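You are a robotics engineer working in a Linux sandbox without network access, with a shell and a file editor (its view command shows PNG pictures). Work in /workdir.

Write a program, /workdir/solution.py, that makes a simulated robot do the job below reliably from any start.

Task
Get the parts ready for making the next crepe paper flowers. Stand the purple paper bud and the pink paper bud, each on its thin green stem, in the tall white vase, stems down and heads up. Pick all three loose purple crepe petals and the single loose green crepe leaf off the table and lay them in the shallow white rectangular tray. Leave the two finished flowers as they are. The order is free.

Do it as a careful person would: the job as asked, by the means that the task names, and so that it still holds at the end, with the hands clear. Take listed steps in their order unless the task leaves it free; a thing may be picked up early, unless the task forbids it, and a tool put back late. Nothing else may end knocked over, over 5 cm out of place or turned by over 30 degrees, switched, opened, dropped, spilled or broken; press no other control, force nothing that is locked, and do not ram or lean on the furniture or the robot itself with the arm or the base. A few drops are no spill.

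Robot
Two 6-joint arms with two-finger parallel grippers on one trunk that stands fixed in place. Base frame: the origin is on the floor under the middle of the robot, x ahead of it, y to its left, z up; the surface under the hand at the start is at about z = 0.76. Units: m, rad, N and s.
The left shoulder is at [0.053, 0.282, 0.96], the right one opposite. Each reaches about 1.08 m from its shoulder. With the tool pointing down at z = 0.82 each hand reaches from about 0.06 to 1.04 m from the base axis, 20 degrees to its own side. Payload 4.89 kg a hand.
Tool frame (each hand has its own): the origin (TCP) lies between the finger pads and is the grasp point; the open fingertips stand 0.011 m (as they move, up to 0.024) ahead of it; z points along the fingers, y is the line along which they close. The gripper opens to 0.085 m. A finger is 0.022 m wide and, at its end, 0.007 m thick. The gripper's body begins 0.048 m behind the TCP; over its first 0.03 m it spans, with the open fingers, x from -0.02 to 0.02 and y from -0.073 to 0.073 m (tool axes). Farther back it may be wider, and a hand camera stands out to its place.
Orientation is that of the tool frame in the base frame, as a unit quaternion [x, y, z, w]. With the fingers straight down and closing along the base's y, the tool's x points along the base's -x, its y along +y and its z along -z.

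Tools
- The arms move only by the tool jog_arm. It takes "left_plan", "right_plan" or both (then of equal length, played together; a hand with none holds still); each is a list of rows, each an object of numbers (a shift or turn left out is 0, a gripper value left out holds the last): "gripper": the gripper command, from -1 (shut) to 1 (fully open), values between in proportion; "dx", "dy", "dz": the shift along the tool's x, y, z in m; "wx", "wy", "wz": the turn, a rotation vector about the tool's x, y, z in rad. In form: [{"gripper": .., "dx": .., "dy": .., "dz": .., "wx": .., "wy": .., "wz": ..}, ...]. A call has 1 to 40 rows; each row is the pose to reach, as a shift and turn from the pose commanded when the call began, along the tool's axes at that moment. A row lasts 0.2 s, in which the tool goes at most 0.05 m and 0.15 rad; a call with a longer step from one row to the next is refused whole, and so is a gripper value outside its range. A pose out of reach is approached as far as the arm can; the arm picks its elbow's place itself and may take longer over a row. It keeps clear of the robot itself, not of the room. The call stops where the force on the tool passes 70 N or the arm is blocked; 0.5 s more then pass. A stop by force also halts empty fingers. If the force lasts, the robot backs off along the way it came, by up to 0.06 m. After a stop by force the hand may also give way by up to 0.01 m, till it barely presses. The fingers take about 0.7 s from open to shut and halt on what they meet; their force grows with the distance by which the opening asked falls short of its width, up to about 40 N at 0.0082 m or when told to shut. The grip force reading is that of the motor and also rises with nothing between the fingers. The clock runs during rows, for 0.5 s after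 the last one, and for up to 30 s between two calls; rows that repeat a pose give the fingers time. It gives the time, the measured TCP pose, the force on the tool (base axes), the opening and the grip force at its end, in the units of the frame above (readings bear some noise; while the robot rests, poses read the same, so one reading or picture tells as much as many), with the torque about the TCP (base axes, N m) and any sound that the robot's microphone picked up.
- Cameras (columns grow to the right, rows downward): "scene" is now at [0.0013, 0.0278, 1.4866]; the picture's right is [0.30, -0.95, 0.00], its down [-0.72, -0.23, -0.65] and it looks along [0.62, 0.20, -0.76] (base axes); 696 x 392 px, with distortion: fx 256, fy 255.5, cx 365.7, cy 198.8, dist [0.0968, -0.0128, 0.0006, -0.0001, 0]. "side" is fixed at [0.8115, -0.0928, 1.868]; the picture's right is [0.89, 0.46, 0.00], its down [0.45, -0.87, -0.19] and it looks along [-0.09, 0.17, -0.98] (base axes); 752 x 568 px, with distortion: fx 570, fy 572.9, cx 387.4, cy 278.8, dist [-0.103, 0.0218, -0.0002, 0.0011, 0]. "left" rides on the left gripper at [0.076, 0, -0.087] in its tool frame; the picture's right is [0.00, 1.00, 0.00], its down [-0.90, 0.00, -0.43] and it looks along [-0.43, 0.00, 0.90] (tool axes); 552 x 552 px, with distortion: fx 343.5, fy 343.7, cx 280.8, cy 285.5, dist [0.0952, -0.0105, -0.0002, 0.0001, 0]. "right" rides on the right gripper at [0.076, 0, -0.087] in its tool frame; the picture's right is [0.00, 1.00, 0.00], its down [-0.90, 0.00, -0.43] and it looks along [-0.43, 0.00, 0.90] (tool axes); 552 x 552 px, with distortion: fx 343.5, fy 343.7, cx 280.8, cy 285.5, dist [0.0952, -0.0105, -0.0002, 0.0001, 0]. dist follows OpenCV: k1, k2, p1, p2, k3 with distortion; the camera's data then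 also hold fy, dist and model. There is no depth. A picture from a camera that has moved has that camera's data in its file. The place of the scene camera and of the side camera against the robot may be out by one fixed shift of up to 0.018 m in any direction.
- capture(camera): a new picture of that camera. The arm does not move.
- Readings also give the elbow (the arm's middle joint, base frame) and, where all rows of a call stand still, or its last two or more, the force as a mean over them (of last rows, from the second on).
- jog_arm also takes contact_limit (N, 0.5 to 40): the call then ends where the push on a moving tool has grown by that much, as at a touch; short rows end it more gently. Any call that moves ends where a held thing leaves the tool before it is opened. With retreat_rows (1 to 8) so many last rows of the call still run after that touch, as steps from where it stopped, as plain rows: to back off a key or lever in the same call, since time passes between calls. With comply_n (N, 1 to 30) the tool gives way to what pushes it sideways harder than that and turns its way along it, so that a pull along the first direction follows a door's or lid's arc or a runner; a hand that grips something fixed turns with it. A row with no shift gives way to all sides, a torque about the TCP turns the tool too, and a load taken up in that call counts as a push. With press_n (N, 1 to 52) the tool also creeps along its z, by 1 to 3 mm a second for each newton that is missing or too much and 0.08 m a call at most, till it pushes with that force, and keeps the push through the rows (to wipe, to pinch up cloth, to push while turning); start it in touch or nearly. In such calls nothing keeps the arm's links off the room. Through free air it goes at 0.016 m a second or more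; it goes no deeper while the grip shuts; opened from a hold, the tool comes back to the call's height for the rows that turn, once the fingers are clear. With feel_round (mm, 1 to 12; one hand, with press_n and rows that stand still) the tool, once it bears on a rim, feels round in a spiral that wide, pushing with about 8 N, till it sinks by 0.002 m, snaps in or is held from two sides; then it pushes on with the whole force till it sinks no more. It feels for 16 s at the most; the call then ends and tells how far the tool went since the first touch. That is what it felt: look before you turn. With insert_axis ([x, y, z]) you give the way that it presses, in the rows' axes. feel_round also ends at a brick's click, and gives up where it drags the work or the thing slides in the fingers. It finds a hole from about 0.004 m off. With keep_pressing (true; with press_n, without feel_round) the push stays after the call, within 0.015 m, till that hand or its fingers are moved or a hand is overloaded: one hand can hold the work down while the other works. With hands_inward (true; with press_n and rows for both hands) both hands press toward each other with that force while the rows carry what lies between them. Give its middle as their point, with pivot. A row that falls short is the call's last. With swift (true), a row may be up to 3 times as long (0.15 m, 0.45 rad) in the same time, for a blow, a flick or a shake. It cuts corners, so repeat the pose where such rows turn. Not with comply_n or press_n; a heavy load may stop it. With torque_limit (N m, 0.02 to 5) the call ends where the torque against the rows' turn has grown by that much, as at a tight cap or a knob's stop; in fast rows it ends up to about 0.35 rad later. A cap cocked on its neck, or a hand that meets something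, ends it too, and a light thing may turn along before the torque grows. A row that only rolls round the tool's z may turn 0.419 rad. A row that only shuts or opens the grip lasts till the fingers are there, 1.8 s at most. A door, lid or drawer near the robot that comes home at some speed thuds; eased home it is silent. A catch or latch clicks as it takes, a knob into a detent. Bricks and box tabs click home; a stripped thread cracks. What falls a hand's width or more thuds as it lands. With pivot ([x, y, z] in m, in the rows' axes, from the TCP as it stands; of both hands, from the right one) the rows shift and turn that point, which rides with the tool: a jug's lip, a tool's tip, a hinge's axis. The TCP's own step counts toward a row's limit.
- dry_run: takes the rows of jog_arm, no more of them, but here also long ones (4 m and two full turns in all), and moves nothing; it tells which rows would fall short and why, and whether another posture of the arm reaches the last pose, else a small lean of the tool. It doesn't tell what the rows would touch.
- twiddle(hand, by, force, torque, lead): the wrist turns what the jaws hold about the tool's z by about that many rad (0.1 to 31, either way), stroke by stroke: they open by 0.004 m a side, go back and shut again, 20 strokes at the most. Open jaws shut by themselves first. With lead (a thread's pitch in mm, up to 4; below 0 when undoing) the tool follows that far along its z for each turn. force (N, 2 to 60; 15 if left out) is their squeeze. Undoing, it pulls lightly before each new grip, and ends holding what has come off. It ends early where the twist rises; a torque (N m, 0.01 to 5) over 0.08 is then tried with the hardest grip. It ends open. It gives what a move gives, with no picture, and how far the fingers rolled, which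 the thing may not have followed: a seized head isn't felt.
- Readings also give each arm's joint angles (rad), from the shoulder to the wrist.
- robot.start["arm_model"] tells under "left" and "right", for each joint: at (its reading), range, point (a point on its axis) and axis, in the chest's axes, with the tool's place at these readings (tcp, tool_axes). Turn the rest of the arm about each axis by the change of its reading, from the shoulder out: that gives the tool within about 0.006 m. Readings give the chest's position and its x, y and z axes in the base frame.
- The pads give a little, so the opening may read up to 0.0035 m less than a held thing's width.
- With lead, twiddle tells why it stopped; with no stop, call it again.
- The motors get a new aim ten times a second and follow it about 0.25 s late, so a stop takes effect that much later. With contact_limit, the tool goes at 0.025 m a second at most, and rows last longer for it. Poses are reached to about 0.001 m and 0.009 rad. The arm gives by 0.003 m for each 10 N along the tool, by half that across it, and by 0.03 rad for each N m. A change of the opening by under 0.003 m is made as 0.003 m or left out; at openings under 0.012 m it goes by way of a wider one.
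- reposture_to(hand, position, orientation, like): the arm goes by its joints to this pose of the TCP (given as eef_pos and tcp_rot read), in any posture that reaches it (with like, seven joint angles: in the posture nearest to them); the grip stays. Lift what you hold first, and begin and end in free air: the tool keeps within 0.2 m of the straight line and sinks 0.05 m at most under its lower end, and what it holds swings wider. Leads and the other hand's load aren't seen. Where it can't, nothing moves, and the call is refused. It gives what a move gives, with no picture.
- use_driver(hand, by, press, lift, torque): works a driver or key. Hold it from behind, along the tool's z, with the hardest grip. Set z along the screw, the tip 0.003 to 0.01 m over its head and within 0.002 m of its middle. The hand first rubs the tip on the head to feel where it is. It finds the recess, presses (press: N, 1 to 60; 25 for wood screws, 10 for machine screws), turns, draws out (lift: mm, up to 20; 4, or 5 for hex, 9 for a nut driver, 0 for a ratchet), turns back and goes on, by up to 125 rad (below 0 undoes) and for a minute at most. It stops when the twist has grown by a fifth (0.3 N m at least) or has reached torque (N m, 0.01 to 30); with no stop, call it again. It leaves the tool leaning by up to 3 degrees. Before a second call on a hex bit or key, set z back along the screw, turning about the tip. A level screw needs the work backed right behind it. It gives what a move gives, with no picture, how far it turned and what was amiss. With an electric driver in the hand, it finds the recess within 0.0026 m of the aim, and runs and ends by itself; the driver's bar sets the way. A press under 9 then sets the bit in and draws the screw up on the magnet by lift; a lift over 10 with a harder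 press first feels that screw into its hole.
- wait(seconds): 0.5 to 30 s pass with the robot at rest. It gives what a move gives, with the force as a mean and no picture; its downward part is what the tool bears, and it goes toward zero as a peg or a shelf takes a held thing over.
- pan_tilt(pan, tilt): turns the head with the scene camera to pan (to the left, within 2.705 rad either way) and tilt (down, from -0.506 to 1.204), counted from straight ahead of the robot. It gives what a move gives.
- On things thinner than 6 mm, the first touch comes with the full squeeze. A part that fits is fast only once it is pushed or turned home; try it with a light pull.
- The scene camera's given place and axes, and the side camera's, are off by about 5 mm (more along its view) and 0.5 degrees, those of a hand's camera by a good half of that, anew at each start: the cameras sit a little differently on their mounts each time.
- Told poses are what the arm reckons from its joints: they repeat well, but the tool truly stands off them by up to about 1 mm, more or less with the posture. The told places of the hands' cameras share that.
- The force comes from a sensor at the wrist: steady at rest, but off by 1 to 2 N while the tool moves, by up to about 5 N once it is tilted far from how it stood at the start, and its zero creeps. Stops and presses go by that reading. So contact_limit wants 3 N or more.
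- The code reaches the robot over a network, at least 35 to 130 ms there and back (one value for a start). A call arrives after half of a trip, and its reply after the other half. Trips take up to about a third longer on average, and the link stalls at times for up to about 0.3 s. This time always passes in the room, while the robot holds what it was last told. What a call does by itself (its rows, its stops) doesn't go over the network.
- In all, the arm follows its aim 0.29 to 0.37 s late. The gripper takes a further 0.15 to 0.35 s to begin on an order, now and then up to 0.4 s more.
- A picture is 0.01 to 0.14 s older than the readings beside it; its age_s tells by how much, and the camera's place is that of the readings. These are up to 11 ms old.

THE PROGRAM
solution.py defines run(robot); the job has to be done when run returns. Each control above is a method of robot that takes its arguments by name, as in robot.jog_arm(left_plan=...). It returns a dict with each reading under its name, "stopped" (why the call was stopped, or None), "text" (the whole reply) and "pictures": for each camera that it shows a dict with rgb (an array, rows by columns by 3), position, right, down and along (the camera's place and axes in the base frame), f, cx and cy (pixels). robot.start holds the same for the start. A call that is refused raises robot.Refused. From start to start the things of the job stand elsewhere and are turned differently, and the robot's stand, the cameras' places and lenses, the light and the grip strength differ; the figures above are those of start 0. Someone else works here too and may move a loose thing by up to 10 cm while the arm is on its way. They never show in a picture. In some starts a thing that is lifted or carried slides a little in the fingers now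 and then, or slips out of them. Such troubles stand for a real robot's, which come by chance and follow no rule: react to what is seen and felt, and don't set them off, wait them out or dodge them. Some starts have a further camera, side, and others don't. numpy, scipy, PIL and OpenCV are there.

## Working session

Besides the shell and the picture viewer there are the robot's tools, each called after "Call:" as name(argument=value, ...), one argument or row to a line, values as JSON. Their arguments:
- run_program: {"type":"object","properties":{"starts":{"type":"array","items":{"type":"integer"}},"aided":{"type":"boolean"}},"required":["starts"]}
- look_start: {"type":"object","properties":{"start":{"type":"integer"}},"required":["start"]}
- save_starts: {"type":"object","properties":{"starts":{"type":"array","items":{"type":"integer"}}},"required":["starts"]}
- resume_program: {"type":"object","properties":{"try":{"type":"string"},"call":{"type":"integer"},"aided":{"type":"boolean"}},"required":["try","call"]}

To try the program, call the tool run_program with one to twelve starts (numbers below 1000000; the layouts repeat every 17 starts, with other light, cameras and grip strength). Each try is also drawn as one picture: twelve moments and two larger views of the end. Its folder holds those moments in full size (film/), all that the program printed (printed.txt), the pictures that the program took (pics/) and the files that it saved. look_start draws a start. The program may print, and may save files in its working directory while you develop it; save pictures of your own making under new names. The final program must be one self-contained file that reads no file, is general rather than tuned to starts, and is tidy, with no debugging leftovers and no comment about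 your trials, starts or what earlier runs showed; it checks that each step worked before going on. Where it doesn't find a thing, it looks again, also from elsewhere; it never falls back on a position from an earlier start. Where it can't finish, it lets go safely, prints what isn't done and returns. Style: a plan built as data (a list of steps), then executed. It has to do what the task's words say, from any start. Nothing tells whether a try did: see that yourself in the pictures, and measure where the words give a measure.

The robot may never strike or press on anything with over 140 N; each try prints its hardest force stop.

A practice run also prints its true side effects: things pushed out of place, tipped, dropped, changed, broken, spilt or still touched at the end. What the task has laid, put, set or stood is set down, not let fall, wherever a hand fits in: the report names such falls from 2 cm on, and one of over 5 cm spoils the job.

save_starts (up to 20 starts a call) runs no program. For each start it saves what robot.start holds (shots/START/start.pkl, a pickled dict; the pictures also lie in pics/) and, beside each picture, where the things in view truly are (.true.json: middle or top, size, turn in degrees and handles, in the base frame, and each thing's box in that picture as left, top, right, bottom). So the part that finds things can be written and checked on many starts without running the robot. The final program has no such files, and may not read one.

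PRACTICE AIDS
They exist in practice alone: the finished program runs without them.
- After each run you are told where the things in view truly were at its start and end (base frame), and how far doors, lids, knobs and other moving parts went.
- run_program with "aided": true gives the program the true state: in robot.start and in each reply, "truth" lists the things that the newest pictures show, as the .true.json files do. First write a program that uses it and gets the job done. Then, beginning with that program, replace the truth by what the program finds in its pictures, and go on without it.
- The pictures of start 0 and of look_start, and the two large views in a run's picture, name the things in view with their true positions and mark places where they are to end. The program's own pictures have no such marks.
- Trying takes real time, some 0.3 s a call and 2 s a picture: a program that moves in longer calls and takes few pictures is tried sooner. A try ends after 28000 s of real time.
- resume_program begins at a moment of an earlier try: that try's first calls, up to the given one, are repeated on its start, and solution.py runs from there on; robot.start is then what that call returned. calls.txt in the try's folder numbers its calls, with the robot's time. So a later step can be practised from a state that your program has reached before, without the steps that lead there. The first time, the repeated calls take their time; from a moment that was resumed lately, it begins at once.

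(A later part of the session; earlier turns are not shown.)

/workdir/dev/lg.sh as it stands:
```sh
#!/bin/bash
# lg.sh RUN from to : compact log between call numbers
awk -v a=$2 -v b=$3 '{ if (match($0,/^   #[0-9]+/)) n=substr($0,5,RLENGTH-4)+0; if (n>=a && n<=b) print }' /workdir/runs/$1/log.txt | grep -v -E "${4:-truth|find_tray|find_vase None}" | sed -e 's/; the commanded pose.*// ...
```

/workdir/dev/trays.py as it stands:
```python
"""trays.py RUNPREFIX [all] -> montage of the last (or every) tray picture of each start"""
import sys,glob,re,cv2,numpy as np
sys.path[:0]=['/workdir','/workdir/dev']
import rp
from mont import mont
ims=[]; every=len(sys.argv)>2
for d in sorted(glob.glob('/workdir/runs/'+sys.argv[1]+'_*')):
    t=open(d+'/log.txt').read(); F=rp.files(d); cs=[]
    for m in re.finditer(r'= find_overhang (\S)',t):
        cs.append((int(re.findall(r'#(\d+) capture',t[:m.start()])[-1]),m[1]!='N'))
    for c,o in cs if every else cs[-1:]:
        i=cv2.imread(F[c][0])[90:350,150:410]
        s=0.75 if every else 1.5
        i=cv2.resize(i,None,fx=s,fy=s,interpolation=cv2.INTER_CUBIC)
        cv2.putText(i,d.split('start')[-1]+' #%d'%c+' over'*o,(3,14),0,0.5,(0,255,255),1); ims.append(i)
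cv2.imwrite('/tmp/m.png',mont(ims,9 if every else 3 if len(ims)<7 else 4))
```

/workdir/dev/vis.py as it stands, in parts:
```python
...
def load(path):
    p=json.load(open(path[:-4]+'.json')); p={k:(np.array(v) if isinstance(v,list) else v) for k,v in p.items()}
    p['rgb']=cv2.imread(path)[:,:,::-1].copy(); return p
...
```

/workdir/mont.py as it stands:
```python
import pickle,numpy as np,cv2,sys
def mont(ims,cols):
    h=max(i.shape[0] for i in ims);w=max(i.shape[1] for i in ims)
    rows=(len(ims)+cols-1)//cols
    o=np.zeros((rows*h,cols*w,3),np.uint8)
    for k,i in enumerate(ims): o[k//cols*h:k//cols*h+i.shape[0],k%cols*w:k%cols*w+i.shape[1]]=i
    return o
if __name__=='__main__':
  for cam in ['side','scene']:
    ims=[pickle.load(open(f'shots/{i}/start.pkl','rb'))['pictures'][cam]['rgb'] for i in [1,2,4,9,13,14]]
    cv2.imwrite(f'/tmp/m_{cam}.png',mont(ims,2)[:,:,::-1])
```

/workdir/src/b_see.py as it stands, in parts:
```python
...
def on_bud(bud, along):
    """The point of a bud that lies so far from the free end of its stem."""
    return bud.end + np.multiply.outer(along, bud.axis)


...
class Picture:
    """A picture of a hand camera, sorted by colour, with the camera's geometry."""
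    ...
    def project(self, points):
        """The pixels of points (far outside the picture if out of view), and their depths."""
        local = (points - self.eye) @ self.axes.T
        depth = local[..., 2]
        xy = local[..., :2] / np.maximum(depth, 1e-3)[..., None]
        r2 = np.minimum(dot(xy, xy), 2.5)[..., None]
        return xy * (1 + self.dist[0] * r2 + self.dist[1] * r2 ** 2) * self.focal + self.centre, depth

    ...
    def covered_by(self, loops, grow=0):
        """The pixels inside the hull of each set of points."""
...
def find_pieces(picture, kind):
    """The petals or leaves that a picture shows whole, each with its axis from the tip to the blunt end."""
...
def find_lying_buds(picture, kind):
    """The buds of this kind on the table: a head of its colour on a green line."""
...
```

Call:
run_program(
  starts=[300,301,302,303,304,305,306,307,308],
)

```text
start 300: the program ran to its end; ended at 368 s after 216 calls; force stops 0; side effects: none; picture: runs/029_start300/film.png
truly, at the start (base frame, m): paper bud middle [0.884, 0.026, 0.767], turned -88.0 degrees; tall vase middle [0.698, -0.195, 0.855], turned -32.0 degrees; paper bud middle [0.925, 0.031, 0.767], turned -91.0 degrees; crepe petal middle [0.837, -0.314, 0.761], its own corners [[0.824, -0.289, 0.762], [0.818, -0.329, 0.762], [0.853, -0.333, 0.762], [0.855, -0.292, 0.762]], 100% lying open; petal tray middle [0.502, 0.059, 0.771], turned 3.0 degrees; crepe petal middle [0.667, -0.068, 0.761], its own corners [[0.641, -0.08, 0.762], [0.681, -0.089, 0.762], [0.687, -0.053, 0.762], [0.646, -0.048, 0.761]], 100% lying open; crepe petal middle [0.763, 0.056, 0.761], its own corners [[0.741, 0.038, 0.762], [0.781, 0.039, 0.762], [0.778, 0.075, 0.762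], [0.738, 0.07, 0.761]], 100% lying open; crepe leaf middle [0.6, -0.35, 0.762], its own corners [[0.557, -0.364, 0.76], [0.631, -0.364, 0.76], [0.63, -0.336, 0.766], [0.556, -0.34, 0.766]], 100% lying open
truly, at the end (base frame, m): paper bud middle [0.707, -0.183, 0.89], turned 83.0 degrees; tall vase middle [0.698, -0.195, 0.855], turned -33.0 degrees; paper bud middle [0.705, -0.192, 0.887], turned -25.0 degrees; crepe petal middle [0.536, 0.051, 0.771], its own corners [[0.524, 0.074, 0.768], [0.521, 0.034, 0.766], [0.552, 0.035, 0.766], [0.546, 0.075, 0.768]], 98% lying open; petal tray middle [0.502, 0.059, 0.771], turned 3.0 degrees; crepe petal middle [0.497, 0.053, 0.773], its own corners [[0.494, 0.08, 0.772], [0.477, 0.043, 0.766], [0.508, 0.034, 0.765], [0.515, 0.073, 0.771]], 94% lying open; crepe petal middle [0.449, 0.074, 0.774], its own corners [[0.468, 0.055, 0.775], [0.46, 0.095, 0.771], [0.43, 0.082, 0.765], [0.448, 0.046, 0.772]], 94% lying open; crepe leaf middle [0.49, 0.066, 0.769], its own corners [[0.467, 0.028, 0.765], [0.521, 0.078, 0.771], [0.504, 0.096, 0.773], [0.45, 0.046, 0.769]], 100% lying open
truly, parts that move: glue gun switch turns from -12 (shut) to 12 (open) degrees: -12 at the start, -12 to -12 on the way, -12 at the end; glue gun trigger turns from 0 (shut) to 18 (open) degrees: -0 at the start, -0 to -0 on the way, -0 at the end; wire stand turns from 0 (shut) to 95 (open) degrees: 0.1 at the start, 0.1 to 0.1 on the way, 0.1 at the end; pliers handle turns from 0 (shut) to 24 (open) degrees: 12 at the start, 12 to 12 on the way, 12 at the end; top right bits cabinet drawer slides from 0 (shut) to 94 (open) mm: 0 at the start, 0 to 0 on the way, 0 at the end; second right bits cabinet drawer slides from 0 (shut) to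 94 (open) mm: 0 at the start, 0 to 0 on the way, 0 at the end
The petals and the leaf lie in the tray, and both buds stand in the vase.

start 301: the program ran to its end; ended at 388 s after 222 calls; force stops 0; side effects: none; picture: runs/029_start301/film.png
truly, at the start (base frame, m): paper bud middle [0.884, 0.076, 0.767], turned -88.0 degrees; tall vase middle [0.68, -0.151, 0.855], turned 150.0 degrees; paper bud middle [0.925, 0.081, 0.767], turned -91.0 degrees; crepe petal middle [0.837, -0.264, 0.761], its own corners [[0.824, -0.239, 0.762], [0.818, -0.279, 0.762], [0.853, -0.283, 0.762], [0.855, -0.242, 0.762]], 100% lying open; petal tray middle [0.427, 0.141, 0.771], turned 22.0 degrees; crepe petal middle [0.667, -0.018, 0.761], its own corners [[0.641, -0.029, 0.762], [0.681, -0.039, 0.762], [0.687, -0.003, 0.762], [0.646, 0.002, 0.761]], 100% lying open; crepe petal middle [0.763, 0.106, 0.761], its own corners [[0.741, 0.088, 0.762], [0.781, 0.09, 0.762], [0.778, 0.125, 0.762], [0.738, 0.12, 0.761]], 100% lying open; crepe leaf middle [0.6, -0.3, 0.762], its own corners [[0.557, -0.314, 0.76], [0.631, -0.313, 0.76], [0.63, -0.286, 0.766], [0.557, -0.29, 0.766]], 100% lying open
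truly, at the end (base frame, m): paper bud middle [0.689, -0.143, 0.889], turned 75.0 degrees; tall vase middle [0.68, -0.151, 0.855], turned 149.0 degrees; paper bud middle [0.687, -0.155, 0.888], turned 18.0 degrees; crepe petal middle [0.427, 0.129, 0.774], its own corners [[0.409, 0.149, 0.775], [0.417, 0.11, 0.765], [0.447, 0.12, 0.767], [0.431, 0.156, 0.776]], 91% lying open; petal tray middle [0.427, 0.141, 0.771], turned 22.0 degrees; crepe petal middle [0.461, 0.142, 0.772], its own corners [[0.445, 0.164, 0.773], [0.448, 0.123, 0.766], [0.48, 0.13, 0.765], [0.467, 0.168, 0.771]], 93% lying open; crepe petal middle [0.385, 0.137, 0.777], its own corners [[0.403, 0.118, 0.775], [0.396, 0.158, 0.776], [0.367, 0.149, 0.767], [0.382, 0.111, 0.77]], 90% lying open; crepe leaf middle [0.423, 0.139, 0.77], its own corners [[0.403, 0.101, 0.764], [0.452, 0.155, 0.77], [0.435, 0.17, 0.776], [0.385, 0.117, 0.77]], 100% lying open
truly, parts that move: glue gun switch turns from -12 (shut) to 12 (open) degrees: -12 at the start, -12 to -12 on the way, -12 at the end; glue gun trigger turns from 0 (shut) to 18 (open) degrees: -0 at the start, -0 to -0 on the way, -0 at the end; wire stand turns from 0 (shut) to 95 (open) degrees: 0.1 at the start, 0.1 to 0.1 on the way, 0.1 at the end; pliers handle turns from 0 (shut) to 24 (open) degrees: 12 at the start, 12 to 12 on the way, 12 at the end; top right bits cabinet drawer slides from 0 (shut) to 94 (open) mm: 0 at the start, 0 to 0 on the way, 0 at the end; second right bits cabinet drawer slides from 0 (shut) to 94 (open) mm: 0 at the start, 0 to 0 on the way, 0 at the end
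The petals and the leaf lie in the tray, and both buds stand in the vase.

start 302: the program ran to its end; ended at 379 s after 219 calls; force stops 0; side effects: none; picture: runs/029_start302/film.png
truly, at the start (base frame, m): paper bud middle [0.784, 0.026, 0.767], turned -88.0 degrees; tall vase middle [0.425, -0.149, 0.855], turned -15.0 degrees; paper bud middle [0.825, 0.031, 0.767], turned -91.0 degrees; crepe petal middle [0.737, -0.314, 0.761], its own corners [[0.724, -0.289, 0.762], [0.718, -0.329, 0.762], [0.753, -0.333, 0.762], [0.755, -0.292, 0.762]], 100% lying open; petal tray middle [0.486, 0.072, 0.771], turned -113.0 degrees; crepe petal middle [0.567, -0.068, 0.761], its own corners [[0.541, -0.08, 0.762], [0.581, -0.089, 0.762], [0.587, -0.053, 0.762], [0.546, -0.048, 0.761]], 100% lying open; crepe petal middle [0.663, 0.056, 0.761], its own corners [[0.641, 0.038, 0.762], [0.681, 0.039, 0.762], [0.678, 0.075, 0.762], [0.638, 0.07, 0.761]], 100% lying open; crepe leaf middle [0.5, -0.35, 0.762], its own corners [[0.457, -0.364, 0.76], [0.531, -0.364, 0.76], [0.53, -0.336, 0.766], [0.456, -0.34, 0.766]], 100% lying open
truly, at the end (base frame, m): paper bud middle [0.418, -0.139, 0.889], turned 151.0 degrees; tall vase middle [0.425, -0.149, 0.855], turned -15.0 degrees; paper bud middle [0.432, -0.143, 0.888], turned 98.0 degrees; crepe petal middle [0.489, 0.051, 0.772], its own corners [[0.466, 0.039, 0.765], [0.506, 0.035, 0.77], [0.505, 0.068, 0.771], [0.465, 0.063, 0.766]], 98% lying open; petal tray middle [0.486, 0.072, 0.771], turned -113.0 degrees; crepe petal middle [0.495, 0.072, 0.779], its own corners [[0.468, 0.071, 0.776], [0.503, 0.05, 0.779], [0.516, 0.078, 0.772], [0.477, 0.09, 0.772]], 93% lying open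; crepe petal middle [0.492, 0.11, 0.774], its own corners [[0.517, 0.115, 0.767], [0.479, 0.129, 0.769], [0.473, 0.097, 0.772], [0.513, 0.093, 0.772]], 96% lying open; crepe leaf middle [0.485, 0.076, 0.769], its own corners [[0.452, 0.047, 0.766], [0.518, 0.078, 0.772], [0.508, 0.101, 0.772], [0.441, 0.069, 0.768]], 100% lying open
truly, parts that move: glue gun switch turns from -12 (shut) to 12 (open) degrees: -12 at the start, -12 to -12 on the way, -12 at the end; glue gun trigger turns from 0 (shut) to 18 (open) degrees: -0 at the start, -0 to -0 on the way, -0 at the end; wire stand turns from 0 (shut) to 95 (open) degrees: 0.1 at the start, 0.1 to 0.1 on the way, 0.1 at the end; pliers handle turns from 0 (shut) to 24 (open) degrees: 12 at the start, 12 to 12 on the way, 12 at the end; top right bits cabinet drawer slides from 0 (shut) to 94 (open) mm: 0 at the start, 0 to 0 on the way, 0 at the end; second right bits cabinet drawer slides from 0 (shut) to 94 (open) mm: 0 at the start, 0 to 0 on the way, 0 at the end; top third bits cabinet drawer slides from 0 (shut) to 94 (open) mm: 0 at the start, 0 to 0 on the way, 0 at the end; third right bits cabinet drawer slides from 0 (shut) to 94 (open) mm: 0 at the start, 0 to 0 on the way, 0 at the end
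The petals and the leaf lie in the tray, and both buds stand in the vase.

start 303: the program ran to its end; ended at 401 s after 233 calls; force stops 0; side effects: none; picture: runs/029_start303/film.png
truly, at the start (base frame, m): paper bud middle [0.884, 0.076, 0.767], turned -88.0 degrees; tall vase middle [0.775, 0.021, 0.855], turned 170.0 degrees; paper bud middle [0.925, 0.081, 0.767], turned -91.0 degrees; crepe petal middle [0.837, -0.264, 0.761], its own corners [[0.824, -0.239, 0.762], [0.818, -0.279, 0.762], [0.853, -0.283, 0.762], [0.855, -0.242, 0.762]], 100% lying open; petal tray middle [0.521, -0.122, 0.771], turned -64.0 degrees; crepe petal middle [0.667, -0.018, 0.761], its own corners [[0.641, -0.03, 0.762], [0.681, -0.039, 0.762], [0.687, -0.003, 0.762], [0.646, 0.002, 0.761]], 100% lying open; crepe petal middle [0.763, 0.106, 0.761], its own corners [[0.741, 0.088, 0.762], [0.781, 0.089, 0.762], [0.778, 0.125, 0.762], [0.738, 0.12, 0.761]], 100% lying open; crepe leaf middle [0.6, -0.3, 0.762], its own corners [[0.557, -0.314, 0.76], [0.631, -0.314, 0.76], [0.63, -0.286, 0.766], [0.556, -0.29, 0.766]], 100% lying open
truly, at the end (base frame, m): paper bud middle [0.779, 0.025, 0.887], turned 54.0 degrees; tall vase middle [0.775, 0.021, 0.855], turned 170.0 degrees; paper bud middle [0.777, 0.014, 0.889], turned 26.0 degrees; crepe petal middle [0.51, -0.127, 0.771], its own corners [[0.529, -0.108, 0.771], [0.489, -0.117, 0.765], [0.5, -0.148, 0.765], [0.536, -0.13, 0.77]], 99% lying open; petal tray middle [0.521, -0.122, 0.771], turned -63.0 degrees; crepe petal middle [0.547, -0.158, 0.773], its own corners [[0.525, -0.173, 0.765], [0.565, -0.172, 0.769], [0.561, -0.139, 0.773], [0.522, -0.148, 0.767]], 100% lying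 open; crepe petal middle [0.517, -0.086, 0.776], its own corners [[0.497, -0.104, 0.778], [0.537, -0.098, 0.774], [0.528, -0.068, 0.766], [0.491, -0.083, 0.772]], 93% lying open; crepe leaf middle [0.525, -0.117, 0.768], its own corners [[0.484, -0.102, 0.764], [0.543, -0.146, 0.769], [0.558, -0.125, 0.773], [0.498, -0.082, 0.77]], 100% lying open
truly, parts that move: glue gun switch turns from -12 (shut) to 12 (open) degrees: -12 at the start, -12 to -12 on the way, -12 at the end; glue gun trigger turns from 0 (shut) to 18 (open) degrees: -0 at the start, -0 to -0 on the way, -0 at the end; wire stand turns from 0 (shut) to 95 (open) degrees: 0.1 at the start, 0.1 to 0.1 on the way, 0.1 at the end; pliers handle turns from 0 (shut) to 24 (open) degrees: 12 at the start, 12 to 12 on the way, 12 at the end; top right bits cabinet drawer slides from 0 (shut) to 94 (open) mm: 0 at the start, 0 to 0 on the way, 0 at the end; second right bits cabinet drawer slides from 0 (shut) to 94 (open) mm: 0 at the start, 0 to 0 on the way, 0 at the end; top third bits cabinet drawer slides from 0 (shut) to 94 (open) mm: 0 at the start, 0 to 0 on the way, 0 at the end
The petals and the leaf lie in the tray, and both buds stand in the vase.

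start 304: the program ran to its end; ended at 377 s after 223 calls; force stops 0; side effects: none; picture: runs/029_start304/film.png
truly, at the start (base frame, m): paper bud middle [0.884, 0.026, 0.767], turned -88.0 degrees; tall vase middle [0.801, -0.055, 0.855], turned -179.0 degrees; paper bud middle [0.925, 0.031, 0.767], turned -91.0 degrees; crepe petal middle [0.837, -0.314, 0.761], its own corners [[0.824, -0.289, 0.762], [0.818, -0.329, 0.762], [0.853, -0.333, 0.762], [0.855, -0.292, 0.762]], 100% lying open; petal tray middle [0.546, 0.106, 0.771], turned -167.0 degrees; crepe petal middle [0.667, -0.068, 0.761], its own corners [[0.641, -0.08, 0.762], [0.681, -0.089, 0.762], [0.687, -0.053, 0.762], [0.646, -0.048, 0.761]], 100% lying open; crepe petal middle [0.763, 0.056, 0.761], its own corners [[0.741, 0.038, 0.762], [0.781, 0.039, 0.762], [0.778, 0.075, 0.762], [0.738, 0.07, 0.761]], 100% lying open; crepe leaf middle [0.6, -0.35, 0.762], its own corners [[0.557, -0.364, 0.76], [0.631, -0.364, 0.76], [0.63, -0.336, 0.766], [0.556, -0.34, 0.766]], 100% lying open
truly, at the end (base frame, m): paper bud middle [0.808, -0.051, 0.887], turned 76.0 degrees; tall vase middle [0.801, -0.055, 0.855], turned -179.0 degrees; paper bud middle [0.804, -0.051, 0.891], turned -1.0 degrees; crepe petal middle [0.594, 0.105, 0.771], its own corners [[0.573, 0.121, 0.768], [0.586, 0.083, 0.766], [0.615, 0.097, 0.766], [0.594, 0.131, 0.768]], 97% lying open; petal tray middle [0.546, 0.106, 0.771], turned -167.0 degrees; crepe petal middle [0.544, 0.1, 0.774], its own corners [[0.534, 0.126, 0.776], [0.525, 0.086, 0.77], [0.558, 0.084, 0.765], [0.556, 0.124, 0.771]], 92% lying open; crepe petal middle [0.509, 0.102, 0.786], its own corners [[0.521, 0.083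, 0.772], [0.521, 0.123, 0.781], [0.491, 0.115, 0.791], [0.501, 0.078, 0.779]], 86% lying open; crepe leaf middle [0.532, 0.109, 0.773], its own corners [[0.506, 0.073, 0.774], [0.563, 0.119, 0.767], [0.549, 0.138, 0.774], [0.492, 0.092, 0.783]], 100% lying open
truly, parts that move: glue gun switch turns from -12 (shut) to 12 (open) degrees: -12 at the start, -12 to -12 on the way, -12 at the end; glue gun trigger turns from 0 (shut) to 18 (open) degrees: -0 at the start, -0 to -0 on the way, -0 at the end; wire stand turns from 0 (shut) to 95 (open) degrees: 0.1 at the start, 0.1 to 0.1 on the way, 0.1 at the end; pliers handle turns from 0 (shut) to 24 (open) degrees: 12 at the start, 12 to 12 on the way, 12 at the end; top right bits cabinet drawer slides from 0 (shut) to 94 (open) mm: 0 at the start, 0 to 0 on the way, 0 at the end; second third bits cabinet drawer slides from 0 (shut) to 94 (open) mm: 0 at the start, 0 to 0 on the way, 0 at the end; top third bits cabinet drawer slides from 0 (shut) to 94 (open) mm: 0 at the start, 0 to 0 on the way, 0 at the end; second right bits cabinet drawer slides from 0 (shut) to 94 (open) mm: 0 at the start, 0 to 0 on the way, 0 at the end
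The petals and the leaf lie in the tray, and both buds stand in the vase.

start 305: the program ran to its end; ended at 456 s after 259 calls; force stops 0; side effects: none; picture: runs/029_start305/film.png
truly, at the start (base frame, m): paper bud middle [0.884, 0.026, 0.767], turned -88.0 degrees; tall vase middle [0.678, -0.233, 0.855], turned -157.0 degrees; paper bud middle [0.925, 0.031, 0.767], turned -91.0 degrees; crepe petal middle [0.837, -0.314, 0.761], its own corners [[0.824, -0.289, 0.762], [0.818, -0.329, 0.762], [0.853, -0.333, 0.762], [0.855, -0.292, 0.762]], 100% lying open; petal tray middle [0.418, 0.096, 0.771], turned -62.0 degrees; crepe petal middle [0.667, -0.068, 0.761], its own corners [[0.641, -0.08, 0.762], [0.681, -0.089, 0.762], [0.687, -0.053, 0.762], [0.646, -0.048, 0.761]], 100% lying open; crepe petal middle [0.763, 0.056, 0.761], its own corners [[0.741, 0.038, 0.762], [0.781, 0.039, 0.762], [0.778, 0.075, 0.762], [0.738, 0.07, 0.761]], 100% lying open; crepe leaf middle [0.6, -0.35, 0.762], its own corners [[0.557, -0.364, 0.76], [0.631, -0.364, 0.76], [0.63, -0.336, 0.766], [0.556, -0.34, 0.766]], 100% lying open
truly, at the end (base frame, m): paper bud middle [0.684, -0.23, 0.887], turned 64.0 degrees; tall vase middle [0.678, -0.233, 0.855], turned -157.0 degrees; paper bud middle [0.68, -0.229, 0.891], turned -8.0 degrees; crepe petal middle [0.419, 0.098, 0.768], its own corners [[0.44, 0.081, 0.773], [0.4, 0.085, 0.769], [0.406, 0.117, 0.773], [0.445, 0.105, 0.775]], 100% lying open; petal tray middle [0.418, 0.096, 0.771], turned -62.0 degrees; crepe petal middle [0.424, 0.103, 0.781], its own corners [[0.407, 0.082, 0.781], [0.445, 0.094, 0.773], [0.432, 0.124, 0.774], [0.397, 0.103, 0.781]], 96% lying open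; crepe petal middle [0.409, 0.134, 0.77], its own corners [[0.392, 0.113, 0.767], [0.431, 0.124, 0.766], [0.418, 0.155, 0.766], [0.382, 0.135, 0.767]], 98% lying open; crepe leaf middle [0.408, 0.071, 0.773], its own corners [[0.364, 0.083, 0.768], [0.425, 0.043, 0.776], [0.439, 0.068, 0.779], [0.375, 0.101, 0.77]], 100% lying open
truly, parts that move: glue gun switch turns from -12 (shut) to 12 (open) degrees: -12 at the start, -12 to -12 on the way, -12 at the end; glue gun trigger turns from 0 (shut) to 18 (open) degrees: -0 at the start, -0 to -0 on the way, -0 at the end; wire stand turns from 0 (shut) to 95 (open) degrees: 0.1 at the start, 0.1 to 0.1 on the way, 0.1 at the end; top right bits cabinet drawer slides from 0 (shut) to 94 (open) mm: 0 at the start, 0 to 0 on the way, 0 at the end; second right bits cabinet drawer slides from 0 (shut) to 94 (open) mm: 0 at the start, 0 to 0 on the way, 0 at the end; bottom right bits cabinet drawer slides from 0 (shut) to 94 (open) mm: 0 at the start, 0 to 0 on the way, 0 at the end
The petals and the leaf lie in the tray, and both buds stand in the vase.

start 306: the program ran to its end; ended at 388 s after 234 calls; force stops 0; side effects: none; picture: runs/029_start306/film.png
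truly, at the start (base frame, m): paper bud middle [0.934, 0.126, 0.767], turned -88.0 degrees; tall vase middle [0.99, -0.079, 0.855], turned -103.0 degrees; paper bud middle [0.975, 0.131, 0.767], turned -91.0 degrees; crepe petal middle [0.887, -0.214, 0.761], its own corners [[0.874, -0.189, 0.762], [0.868, -0.229, 0.762], [0.903, -0.233, 0.762], [0.905, -0.192, 0.762]], 100% lying open; petal tray middle [0.484, 0.07, 0.771], turned -147.0 degrees; crepe petal middle [0.717, 0.032, 0.761], its own corners [[0.691, 0.02, 0.762], [0.731, 0.011, 0.762], [0.737, 0.047, 0.762], [0.696, 0.052, 0.761]], 100% lying open; crepe petal middle [0.813, 0.156, 0.761], its own corners [[0.791, 0.138, 0.762], [0.832, 0.139, 0.762], [0.828, 0.175, 0.762], [0.788, 0.17, 0.761]], 100% lying open; crepe leaf middle [0.65, -0.25, 0.762], its own corners [[0.607, -0.264, 0.76], [0.681, -0.264, 0.76], [0.68, -0.236, 0.766], [0.606, -0.24, 0.766]], 100% lying open
truly, at the end (base frame, m): paper bud middle [1.001, -0.076, 0.888], turned 70.0 degrees; tall vase middle [0.99, -0.079, 0.855], turned -103.0 degrees; paper bud middle [0.996, -0.078, 0.891], turned 37.0 degrees; crepe petal middle [0.451, 0.023, 0.772], its own corners [[0.425, 0.023, 0.768], [0.459, 0.002, 0.767], [0.472, 0.031, 0.766], [0.434, 0.043, 0.768]], 92% lying open; petal tray middle [0.484, 0.07, 0.771], turned -147.0 degrees; crepe petal middle [0.473, 0.074, 0.778], its own corners [[0.451, 0.083, 0.769], [0.482, 0.057, 0.77], [0.492, 0.069, 0.772], [0.461, 0.095, 0.771]], 59% lying open; crepe petal middle [0.519, 0.107, 0.771], its own corners [[0.535, 0.086, 0.768], [0.531, 0.126, 0.766], [0.499, 0.119, 0.766], [0.512, 0.081, 0.768]], 96% lying open; crepe leaf middle [0.477, 0.064, 0.769], its own corners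 [[0.435, 0.052, 0.77], [0.508, 0.053, 0.775], [0.508, 0.075, 0.771], [0.435, 0.076, 0.765]], 100% lying open
truly, parts that move: glue gun switch turns from -12 (shut) to 12 (open) degrees: -12 at the start, -12 to -12 on the way, -12 at the end; glue gun trigger turns from 0 (shut) to 18 (open) degrees: -0 at the start, -0 to -0 on the way, -0 at the end; wire stand turns from 0 (shut) to 95 (open) degrees: 0.1 at the start, 0.1 to 0.1 on the way, 0.1 at the end; pliers handle turns from 0 (shut) to 24 (open) degrees: 12 at the start, 12 to 12 on the way, 12 at the end; top right bits cabinet drawer slides from 0 (shut) to 94 (open) mm: 0 at the start, 0 to 0 on the way, 0 at the end; second right bits cabinet drawer slides from 0 (shut) to 94 (open) mm: 0 at the start, 0 to 0 on the way, 0 at the end
petal: the left hand did not get to its place (stopped in row 4 (left hand): the force on the tool changed by as much as was asked; the commanded pose now lies on the row's line, as far along as the tool got)
The petals and the leaf lie in the tray, and both buds stand in the vase.

start 307: the program ran to its end; ended at 377 s after 217 calls; force stops 0; side effects: none; picture: runs/029_start307/film.png
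truly, at the start (base frame, m): paper bud middle [0.884, -0.024, 0.767], turned -88.0 degrees; tall vase middle [0.66, -0.251, 0.855], turned -66.0 degrees; paper bud middle [0.925, -0.019, 0.767], turned -91.0 degrees; crepe petal middle [0.837, -0.364, 0.761], its own corners [[0.824, -0.339, 0.762], [0.818, -0.379, 0.762], [0.853, -0.383, 0.762], [0.855, -0.342, 0.762]], 100% lying open; petal tray middle [0.537, 0.05, 0.771], turned -5.0 degrees; crepe petal middle [0.667, -0.118, 0.761], its own corners [[0.641, -0.129, 0.762], [0.681, -0.139, 0.762], [0.687, -0.103, 0.762], [0.646, -0.098, 0.761]], 100% lying open; crepe petal middle [0.763, 0.006, 0.761], its own corners [[0.741, -0.012, 0.762], [0.781, -0.01, 0.762], [0.778, 0.025, 0.762], [0.738, 0.02, 0.761]], 100% lying open; crepe leaf middle [0.6, -0.4, 0.762], its own corners [[0.557, -0.414, 0.76], [0.631, -0.413, 0.76], [0.63, -0.386, 0.766], [0.557, -0.39, 0.766]], 100% lying open
truly, at the end (base frame, m): paper bud middle [0.66, -0.259, 0.887], turned -45.0 degrees; tall vase middle [0.66, -0.251, 0.855], turned -66.0 degrees; paper bud middle [0.673, -0.242, 0.89], turned 0.0 degrees; crepe petal middle [0.532, 0.045, 0.779], its own corners [[0.527, 0.068, 0.766], [0.515, 0.03, 0.774], [0.545, 0.027, 0.783], [0.548, 0.066, 0.773]], 89% lying open; petal tray middle [0.537, 0.05, 0.771], turned -5.0 degrees; crepe petal middle [0.563, 0.043, 0.781], its own corners [[0.565, 0.068, 0.771], [0.542, 0.035, 0.775], [0.57, 0.02, 0.783], [0.585, 0.058, 0.776]], 91% lying open; crepe petal middle [0.502, 0.066, 0.772], its own corners [[0.514, 0.043, 0.769], [0.517, 0.083, 0.766], [0.485, 0.081, 0.765], [0.492, 0.041, 0.769]], 95% lying open; crepe leaf middle [0.535, 0.043, 0.77], its own corners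 [[0.495, 0.023, 0.772], [0.567, 0.041, 0.777], [0.563, 0.06, 0.771], [0.491, 0.047, 0.764]], 95% lying open
truly, parts that move: glue gun switch turns from -12 (shut) to 12 (open) degrees: -12 at the start, -12 to -12 on the way, -12 at the end; glue gun trigger turns from 0 (shut) to 18 (open) degrees: -0 at the start, -0 to -0 on the way, -0 at the end; wire stand turns from 0 (shut) to 95 (open) degrees: 0.1 at the start, 0.1 to 0.1 on the way, 0.1 at the end; pliers handle turns from 0 (shut) to 24 (open) degrees: 12 at the start, 12 to 12 on the way, 12 at the end; top right bits cabinet drawer slides from 0 (shut) to 94 (open) mm: 0 at the start, 0 to 0 on the way, 0 at the end; second right bits cabinet drawer slides from 0 (shut) to 94 (open) mm: 0 at the start, 0 to 0 on the way, 0 at the end; top third bits cabinet drawer slides from 0 (shut) to 94 (open) mm: 0 at the start, 0 to 0 on the way, 0 at the end; second third bits cabinet drawer slides from 0 (shut) to 94 (open) mm: 0 at the start, 0 to 0 on the way, 0 at the end
The petals and the leaf lie in the tray, and both buds stand in the vase.

start 308: the program ran to its end; ended at 375 s after 217 calls; force stops 0; side effects: none; picture: runs/029_start308/film.png
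truly, at the start (base frame, m): paper bud middle [0.884, 0.026, 0.767], turned -88.0 degrees; tall vase middle [0.735, -0.237, 0.855], turned -89.0 degrees; paper bud middle [0.925, 0.031, 0.767], turned -91.0 degrees; crepe petal middle [0.837, -0.314, 0.761], its own corners [[0.824, -0.289, 0.762], [0.818, -0.329, 0.762], [0.853, -0.333, 0.762], [0.855, -0.292, 0.762]], 100% lying open; petal tray middle [0.475, -0.082, 0.771], turned -18.0 degrees; crepe petal middle [0.667, -0.068, 0.761], its own corners [[0.641, -0.079, 0.762], [0.681, -0.089, 0.762], [0.687, -0.053, 0.762], [0.646, -0.048, 0.761]], 100% lying open; crepe petal middle [0.763, 0.056, 0.761], its own corners [[0.741, 0.038, 0.762], [0.781, 0.04, 0.762], [0.778, 0.075, 0.762], [0.738, 0.07, 0.761]], 100% lying open; crepe leaf middle [0.6, -0.35, 0.762], its own corners [[0.557, -0.364, 0.76], [0.631, -0.363, 0.76], [0.63, -0.336, 0.766], [0.557, -0.34, 0.766]], 100% lying open
truly, at the end (base frame, m): paper bud middle [0.748, -0.233, 0.89], turned 47.0 degrees; tall vase middle [0.735, -0.237, 0.855], turned -89.0 degrees; paper bud middle [0.731, -0.243, 0.89], turned 39.0 degrees; crepe petal middle [0.515, -0.088, 0.778], its own corners [[0.512, -0.061, 0.779], [0.495, -0.097, 0.773], [0.515, -0.106, 0.767], [0.536, -0.072, 0.772]], 86% lying open; petal tray middle [0.475, -0.078, 0.771], turned -16.0 degrees; crepe petal middle [0.47, -0.088, 0.777], its own corners [[0.47, -0.061, 0.774], [0.45, -0.097, 0.769], [0.48, -0.109, 0.773], [0.491, -0.07, 0.777]], 92% lying open; crepe petal middle [0.446, -0.06, 0.773], its own corners [[0.451, -0.085, 0.767], [0.466, -0.047, 0.771], [0.435, -0.04, 0.769], [0.43, -0.08, 0.766]], 92% lying open; crepe leaf middle [0.479, -0.076, 0.769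], its own corners [[0.444, -0.104, 0.769], [0.511, -0.075, 0.775], [0.503, -0.052, 0.77], [0.435, -0.081, 0.765]], 100% lying open
truly, parts that move: glue gun switch turns from -12 (shut) to 12 (open) degrees: -12 at the start, -12 to -12 on the way, -12 at the end; glue gun trigger turns from 0 (shut) to 18 (open) degrees: -0 at the start, -0 to -0 on the way, -0 at the end; wire stand turns from 0 (shut) to 95 (open) degrees: 0.1 at the start, 0.1 to 0.1 on the way, 0.1 at the end; pliers handle turns from 0 (shut) to 24 (open) degrees: 12 at the start, 12 to 12 on the way, 12 at the end; top right bits cabinet drawer slides from 0 (shut) to 94 (open) mm: 0 at the start, 0 to 0 on the way, 0 at the end; second right bits cabinet drawer slides from 0 (shut) to 94 (open) mm: 0 at the start, 0 to 0 on the way, 0 at the end; third right bits cabinet drawer slides from 0 (shut) to 94 (open) mm: 0 at the start, 0 to 0 on the way, 0 at the end; bottom right bits cabinet drawer slides from 0 (shut) to 94 (open) mm: 0 at the start, 0 to 0 on the way, 0 at the end
The petals and the leaf lie in the tray, and both buds stand in the vase.
```

```bash
cd /workdir; python dev/trays.py 029 all; grep -c "plan_tucking" runs/029*/log.txt | tr '\n' ' '
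```

```text
runs/029_start300/log.txt:0 runs/029_start301/log.txt:0 runs/029_start302/log.txt:0 runs/029_start303/log.txt:0 runs/029_start304/log.txt:0 runs/029_start305/log.txt:4 runs/029_start306/log.txt:0 runs/029_start307/log.txt:0 runs/029_start308/log.txt:0 
```

View /tmp/m.png

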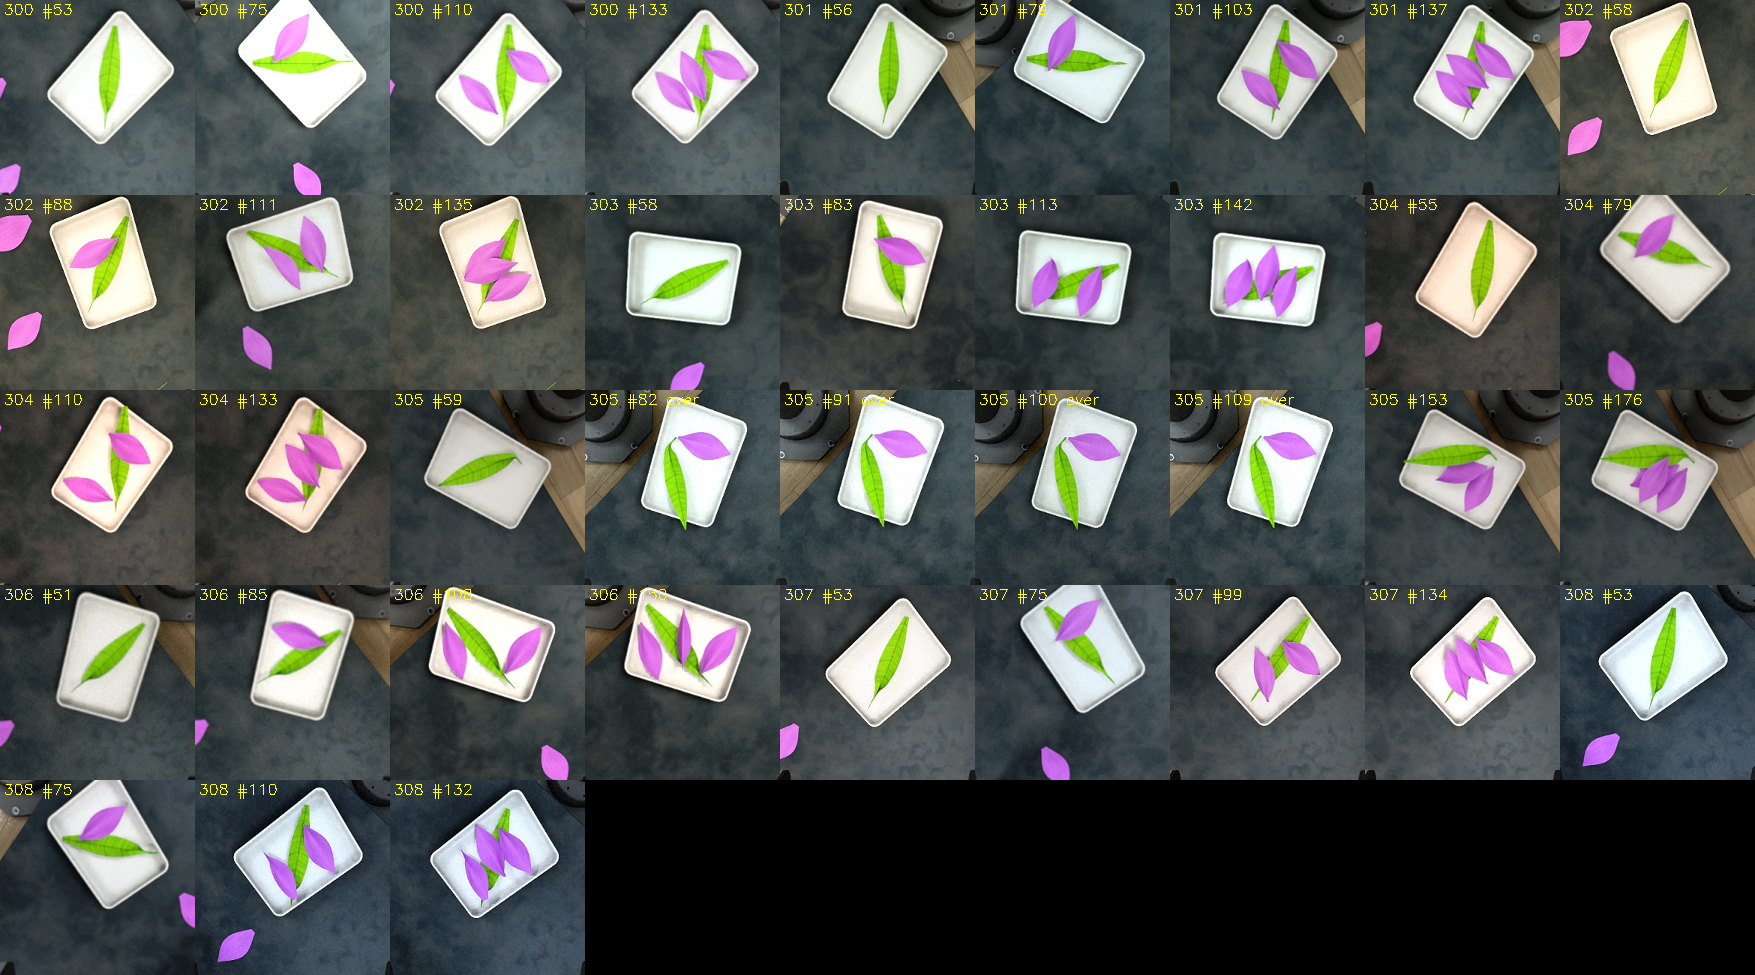

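```bash
cd /workdir; dev/lg.sh 029_start305 74 92 'truth|find_|look_at' | cut -c1-170; cat > /tmp/a.py <<'E'
import sys,glob,re,cv2; sys.path[:0]=['/workdir','/workdir/dev']
import rp, numpy as np, sol as S
out=[]
for d in sorted(glob.glob('/workdir/runs/0[12]*')):
  for cam in ('left','right'):
    fs=sorted(glob.glob(d+'/pics/*_%s*.png'%cam))[1:5]; H=[];Sa=[];W=[]
    for f in fs:
        p=S.Picture(rp.load(f),.085,np.zeros((0,4))); rgb=cv2.GaussianBlur(cv2.imread(f)[...,::-1].astype(np.float32)/255,(0,0),.7); h=cv2.cvtColor(rgb,cv2.COLOR_RGB2HSV)
        for q in S.find_pieces(p,'petal'):
            m=cv2.erode(p.covered_by([q.outline]).astype(np.uint8),np.ones((5,5)))>0
            if m.sum()>20: H.append(np.percentile(h[m][:,0],95)); Sa.append(np.median(h[m][:,1]))
    if H: out.append((round(float(max(H))),round(float(min(H))),round(float(min(Sa)),2),round(float(max(Sa)),2),d.split('start')[-1],cam[0]))
out=sorted(set(out)); print(len(out),out[:4],out[-12:]); print(sorted(out,key=lambda o:o[2])[:4])
E
python /tmp/a.py
```

```text
   #74 capture left
  = check_piece 0.0 (0.0s)
   #75 left 7 rows  t 133.0 [0.364, 0.1083, 0.8306] gap 0.0011 F [0.6, -0.1, 0.4] 
   #76 capture left
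>> set_down [., left, Pose([0.3636 0.1085 0.792 ],x[0.93 0.37 0.  ],z[ 0.  0. -1.]), 0.02]
   #77 left 1 rows  t 134.1 [0.363, 0.1088, 0.8124] gap 0.0011 F [0.4, 0.1, 0.3] 
   #78 left 5 rows {'contact_limit': 3} t 135.8 [0.3641, 0.1082, 0.7926] gap 0.0011 F [0.4, 0.0, 1.6] 
>> let_go [., left, 0.02]
   #79 left 1 rows  t 137.1 [0.364, 0.1083, 0.7918] gap 0.0201 F [0.1, 0.4, 1.3] 
>> lift [., left]
   #80 left 6 rows  t 139.0 [0.3639, 0.1082, 0.897] gap 0.0201 F [0.4, -0.3, -0.1] 
>> tuck_in [., left]
   #81 left 16 rows  t 143.1 [0.4471, 0.0458, 1.1031] gap 0.0851 F [0.1, -0.1, 0.1] 
   #82 capture left
  = plan_tucking arr(2, 4, 4) (0.0s)
   #83 left 6 rows  t 145.3 [0.4975, -0.0025, 0.8794] gap 0.0144 F [0.8, -0.5, 0.5] 
   #84 left 1 rows  t 146.3 [0.4992, -0.0025, 0.8453] gap 0.0144 F [0.3, -0.3, 0.9] 
   #85 left 9 rows {'contact_limit': 3} t 148.8 [0.4992, -0.0031, 0.8078] gap 0.0144 F [0.3, -0.1, 0.7] 
   #86 left 12 rows {'contact_limit': 3} t 151.9 [0.465, 0.0372, 0.8072] gap 0.0144 F [0.6, -0.1, 0.8] 
>> let_go [., left, 0.02]
   #87 left 1 rows  t 153.1 [0.465, 0.0372, 0.8072] gap 0.0205 F [0.5, -0.1, 0.7] 
>> lift [., left]
   #88 left 6 rows  t 155.0 [0.4647, 0.0376, 0.912] gap 0.0205 F [0.1, -0.2, -0.1] 
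   #89 left 2 rows  t 156.9 [0.4644, 0.0377, 1.0002] gap 0.0847 F [0.3, -0.2, 0.0] 
   #90 left 3 rows  t 158.3 [0.4473, 0.0461, 1.1036] gap 0.0847 F [0.5, 0.0, 0.1] 
   #91 capture left
  = plan_tucking arr(2, 4, 4) (0.0s)
   #92 left 6 rows  t 160.6 [0.496, 0.0006, 0.8795] gap 0.0141 F [0.1, 0.5, 0.6] 
169 [(280, 280, 0.55, 0.58, '308', 'r'), (283, 283, 0.51, 0.54, '3', 'l'), (283, 283, 0.51, 0.59, '3', 'l'), (284, 282, 0.51, 0.56, '301', 'l')] [(304, 301, 0.51, 0.57, '6', 'l'), (304, 304, 0.55, 0.56, '174', 'l'), (305, 300, 0.42, 0.5, '179', 'l'), (305, 300, 0.43, 0.51, '179', 'l'), (305, 300, 0.45, 0.5, '179', 'l'), (305, 303, 0.47, 0.53, '179', 'l'), (305, 304, 0.49, 0.54, '201', 'l'), (307, 305, 0.47, 0.5, '172', 'l'), (310, 304, 0.41, 0.5, '302', 'r'), (311, 308, 0.46, 0.5, '172', 'r'), (311, 309, 0.46, 0.5, '172', 'r'), (312, 311, 0.56, 0.58, '304', 'r')]
[(300, 296, 0.37, 0.53, '1', 'l'), (300, 296, 0.37, 0.54, '1', 'l'), (300, 300, 0.37, 0.43, '1', 'l'), (299, 291, 0.38, 0.44, '194', 'l')]
```

```bash
cd /workdir; cat > dev/t_wb.py <<'E'
import sys,glob,re,cv2,pickle; sys.path[:0]=['/workdir','/workdir/dev']
import rp, numpy as np, sol as S
def grey(rgb):
    px=rgb[:300].reshape(-1,3); hi,lo=px.max(1),px.min(1)
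    g=np.median(px[(lo>0.55*hi)&(hi>0.08)&(hi<0.6)],axis=0); return g/g.mean()
out=[];seen=set()
for d in sorted(glob.glob('/workdir/runs/0[12]*'))[::-1]:
  n=d.split('start')[-1]
  for cam in ('left','right'):
    fs=sorted(glob.glob(d+'/pics/*_%s*.png'%cam),key=lambda f:int(f.split('/')[-1].split('_')[0]))[1:7]
    if len(fs)<4 or (n,cam) in seen: continue
    seen.add((n,cam)); R=dict(n=n,cam=cam,g=[],petal=[],pink=[],purple=[],leaf=[])
    for f in fs:
        p=S.Picture(rp.load(f),.085,np.zeros((0,4))); rgb=cv2.GaussianBlur(cv2.imread(f)[...,::-1].astype(np.float32)/255,(0,0),.7)
        R['g'].append(grey(rgb))
        for k in ('petal','leaf'):
          for q in S.find_pieces(p,k):
            m=cv2.erode(p.covered_by([q.outline]).astype(np.uint8),np.ones((5,5)))>0
            if m.sum()>20: R[k].append(np.median(rgb[m],axis=0))
        for k in ('pink','purple'):
          for b in S.find_lying_buds(p,k+' bud'):
            x,y=p.project(S.on_bud(b,0.212))[0].astype(int)
            if 3<x<548 and 3<y<548: R[k].append(np.median(rgb[y-2:y+3,x-2:x+3].reshape(-1,3),axis=0))
    out.append(R)
pickle.dump(out,open('/tmp/wb.pkl','wb'))
E
python dev/t_wb.py; cat > /tmp/a.py <<'E'
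import pickle,numpy as np,cv2
np.set_printoptions(precision=2,suppress=True)
O=pickle.load(open('/tmp/wb.pkl','rb')); print(len(O))
G=np.array([o['g'][0] for o in O]); print('grey',G.mean(0),G.std(0),G.min(0),G.max(0),'within',np.mean([np.std(o['g'],0) for o in O],0), np.max([np.ptp(o['g'],axis=0) for o in O],0))
hsv=lambda c:cv2.cvtColor(np.array(c,np.float32)[None],cv2.COLOR_RGB2HSV)[0]
for k in('petal','purple','pink','leaf'):
  for name,fn in (('raw',lambda o:1),('to mean',lambda o:G.mean(0)/o['g'][0]),('to mean^.7',lambda o:(G.mean(0)/o['g'][0])**.7),('to grey',lambda o:1/o['g'][0])):
    h=hsv([c*fn(o) for o in O for c in o[k]]); 
    if k=='pink': h[:,0]=np.where(h[:,0]<100,h[:,0]+360,h[:,0])
    print(k,name,len(h),'hue',np.percentile(h[:,0],[0,2,50,98,100]),'sat',np.percentile(h[:,1],[0,2,50,100]))
E
python /tmp/a.py
```

```text
116
grey [0.91 1.04 1.05] [0.05 0.01 0.05] [0.79 1.01 0.91] [1.03 1.07 1.18] within [0.01 0.   0.01] [0.09 0.02 0.1 ]
petal raw 866 hue [278.39 282.18 292.47 307.03 311.97] sat [0.37 0.42 0.53 0.65]
petal to mean 866 hue [271.85 282.49 291.14 309.78 318.  ] sat [0.37 0.43 0.53 0.66]
petal to mean^.7 866 hue [278.78 284.99 291.57 303.55 312.62] sat [0.37 0.43 0.52 0.66]
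petal to grey 866 hue [286.97 298.04 307.58 321.85 328.14] sat [0.42 0.46 0.56 0.66]
purple raw 394 hue [278.34 282.5  292.42 305.39 310.72] sat [0.41 0.42 0.52 0.58]
purple to mean 394 hue [272.09 282.69 291.36 310.89 314.64] sat [0.42 0.43 0.52 0.59]
purple to mean^.7 394 hue [278.8  284.97 291.56 303.76 308.97] sat [0.42 0.43 0.52 0.58]
purple to grey 394 hue [286.69 298.32 308.03 322.31 325.53] sat [0.46 0.47 0.55 0.61]
pink raw 424 hue [327.33 332.9  338.4  343.06 344.94] sat [0.5  0.52 0.7  0.85]
pink to mean 424 hue [320.98 329.28 338.46 342.92 344.32] sat [0.44 0.5  0.71 0.85]
pink to mean^.7 424 hue [326.8  331.41 338.71 341.43 342.36] sat [0.46 0.51 0.7  0.85]
pink to grey 424 hue [331.45 336.1  342.56 345.98 347.22] sat [0.52 0.56 0.74 0.87]
leaf raw 143 hue [75.86 76.58 82.54 86.09 86.68] sat [0.91 0.92 0.95 0.97]
leaf to mean 143 hue [77.64 79.75 82.19 83.94 84.15] sat [0.91 0.92 0.95 0.96]
leaf to mean^.7 143 hue [79.21 80.18 82.33 83.77 84.04] sat [0.91 0.92 0.95 0.97]
leaf to grey 143 hue [70.51 73.2  76.02 78.06 78.37] sat [0.91 0.92 0.95 0.97]
```

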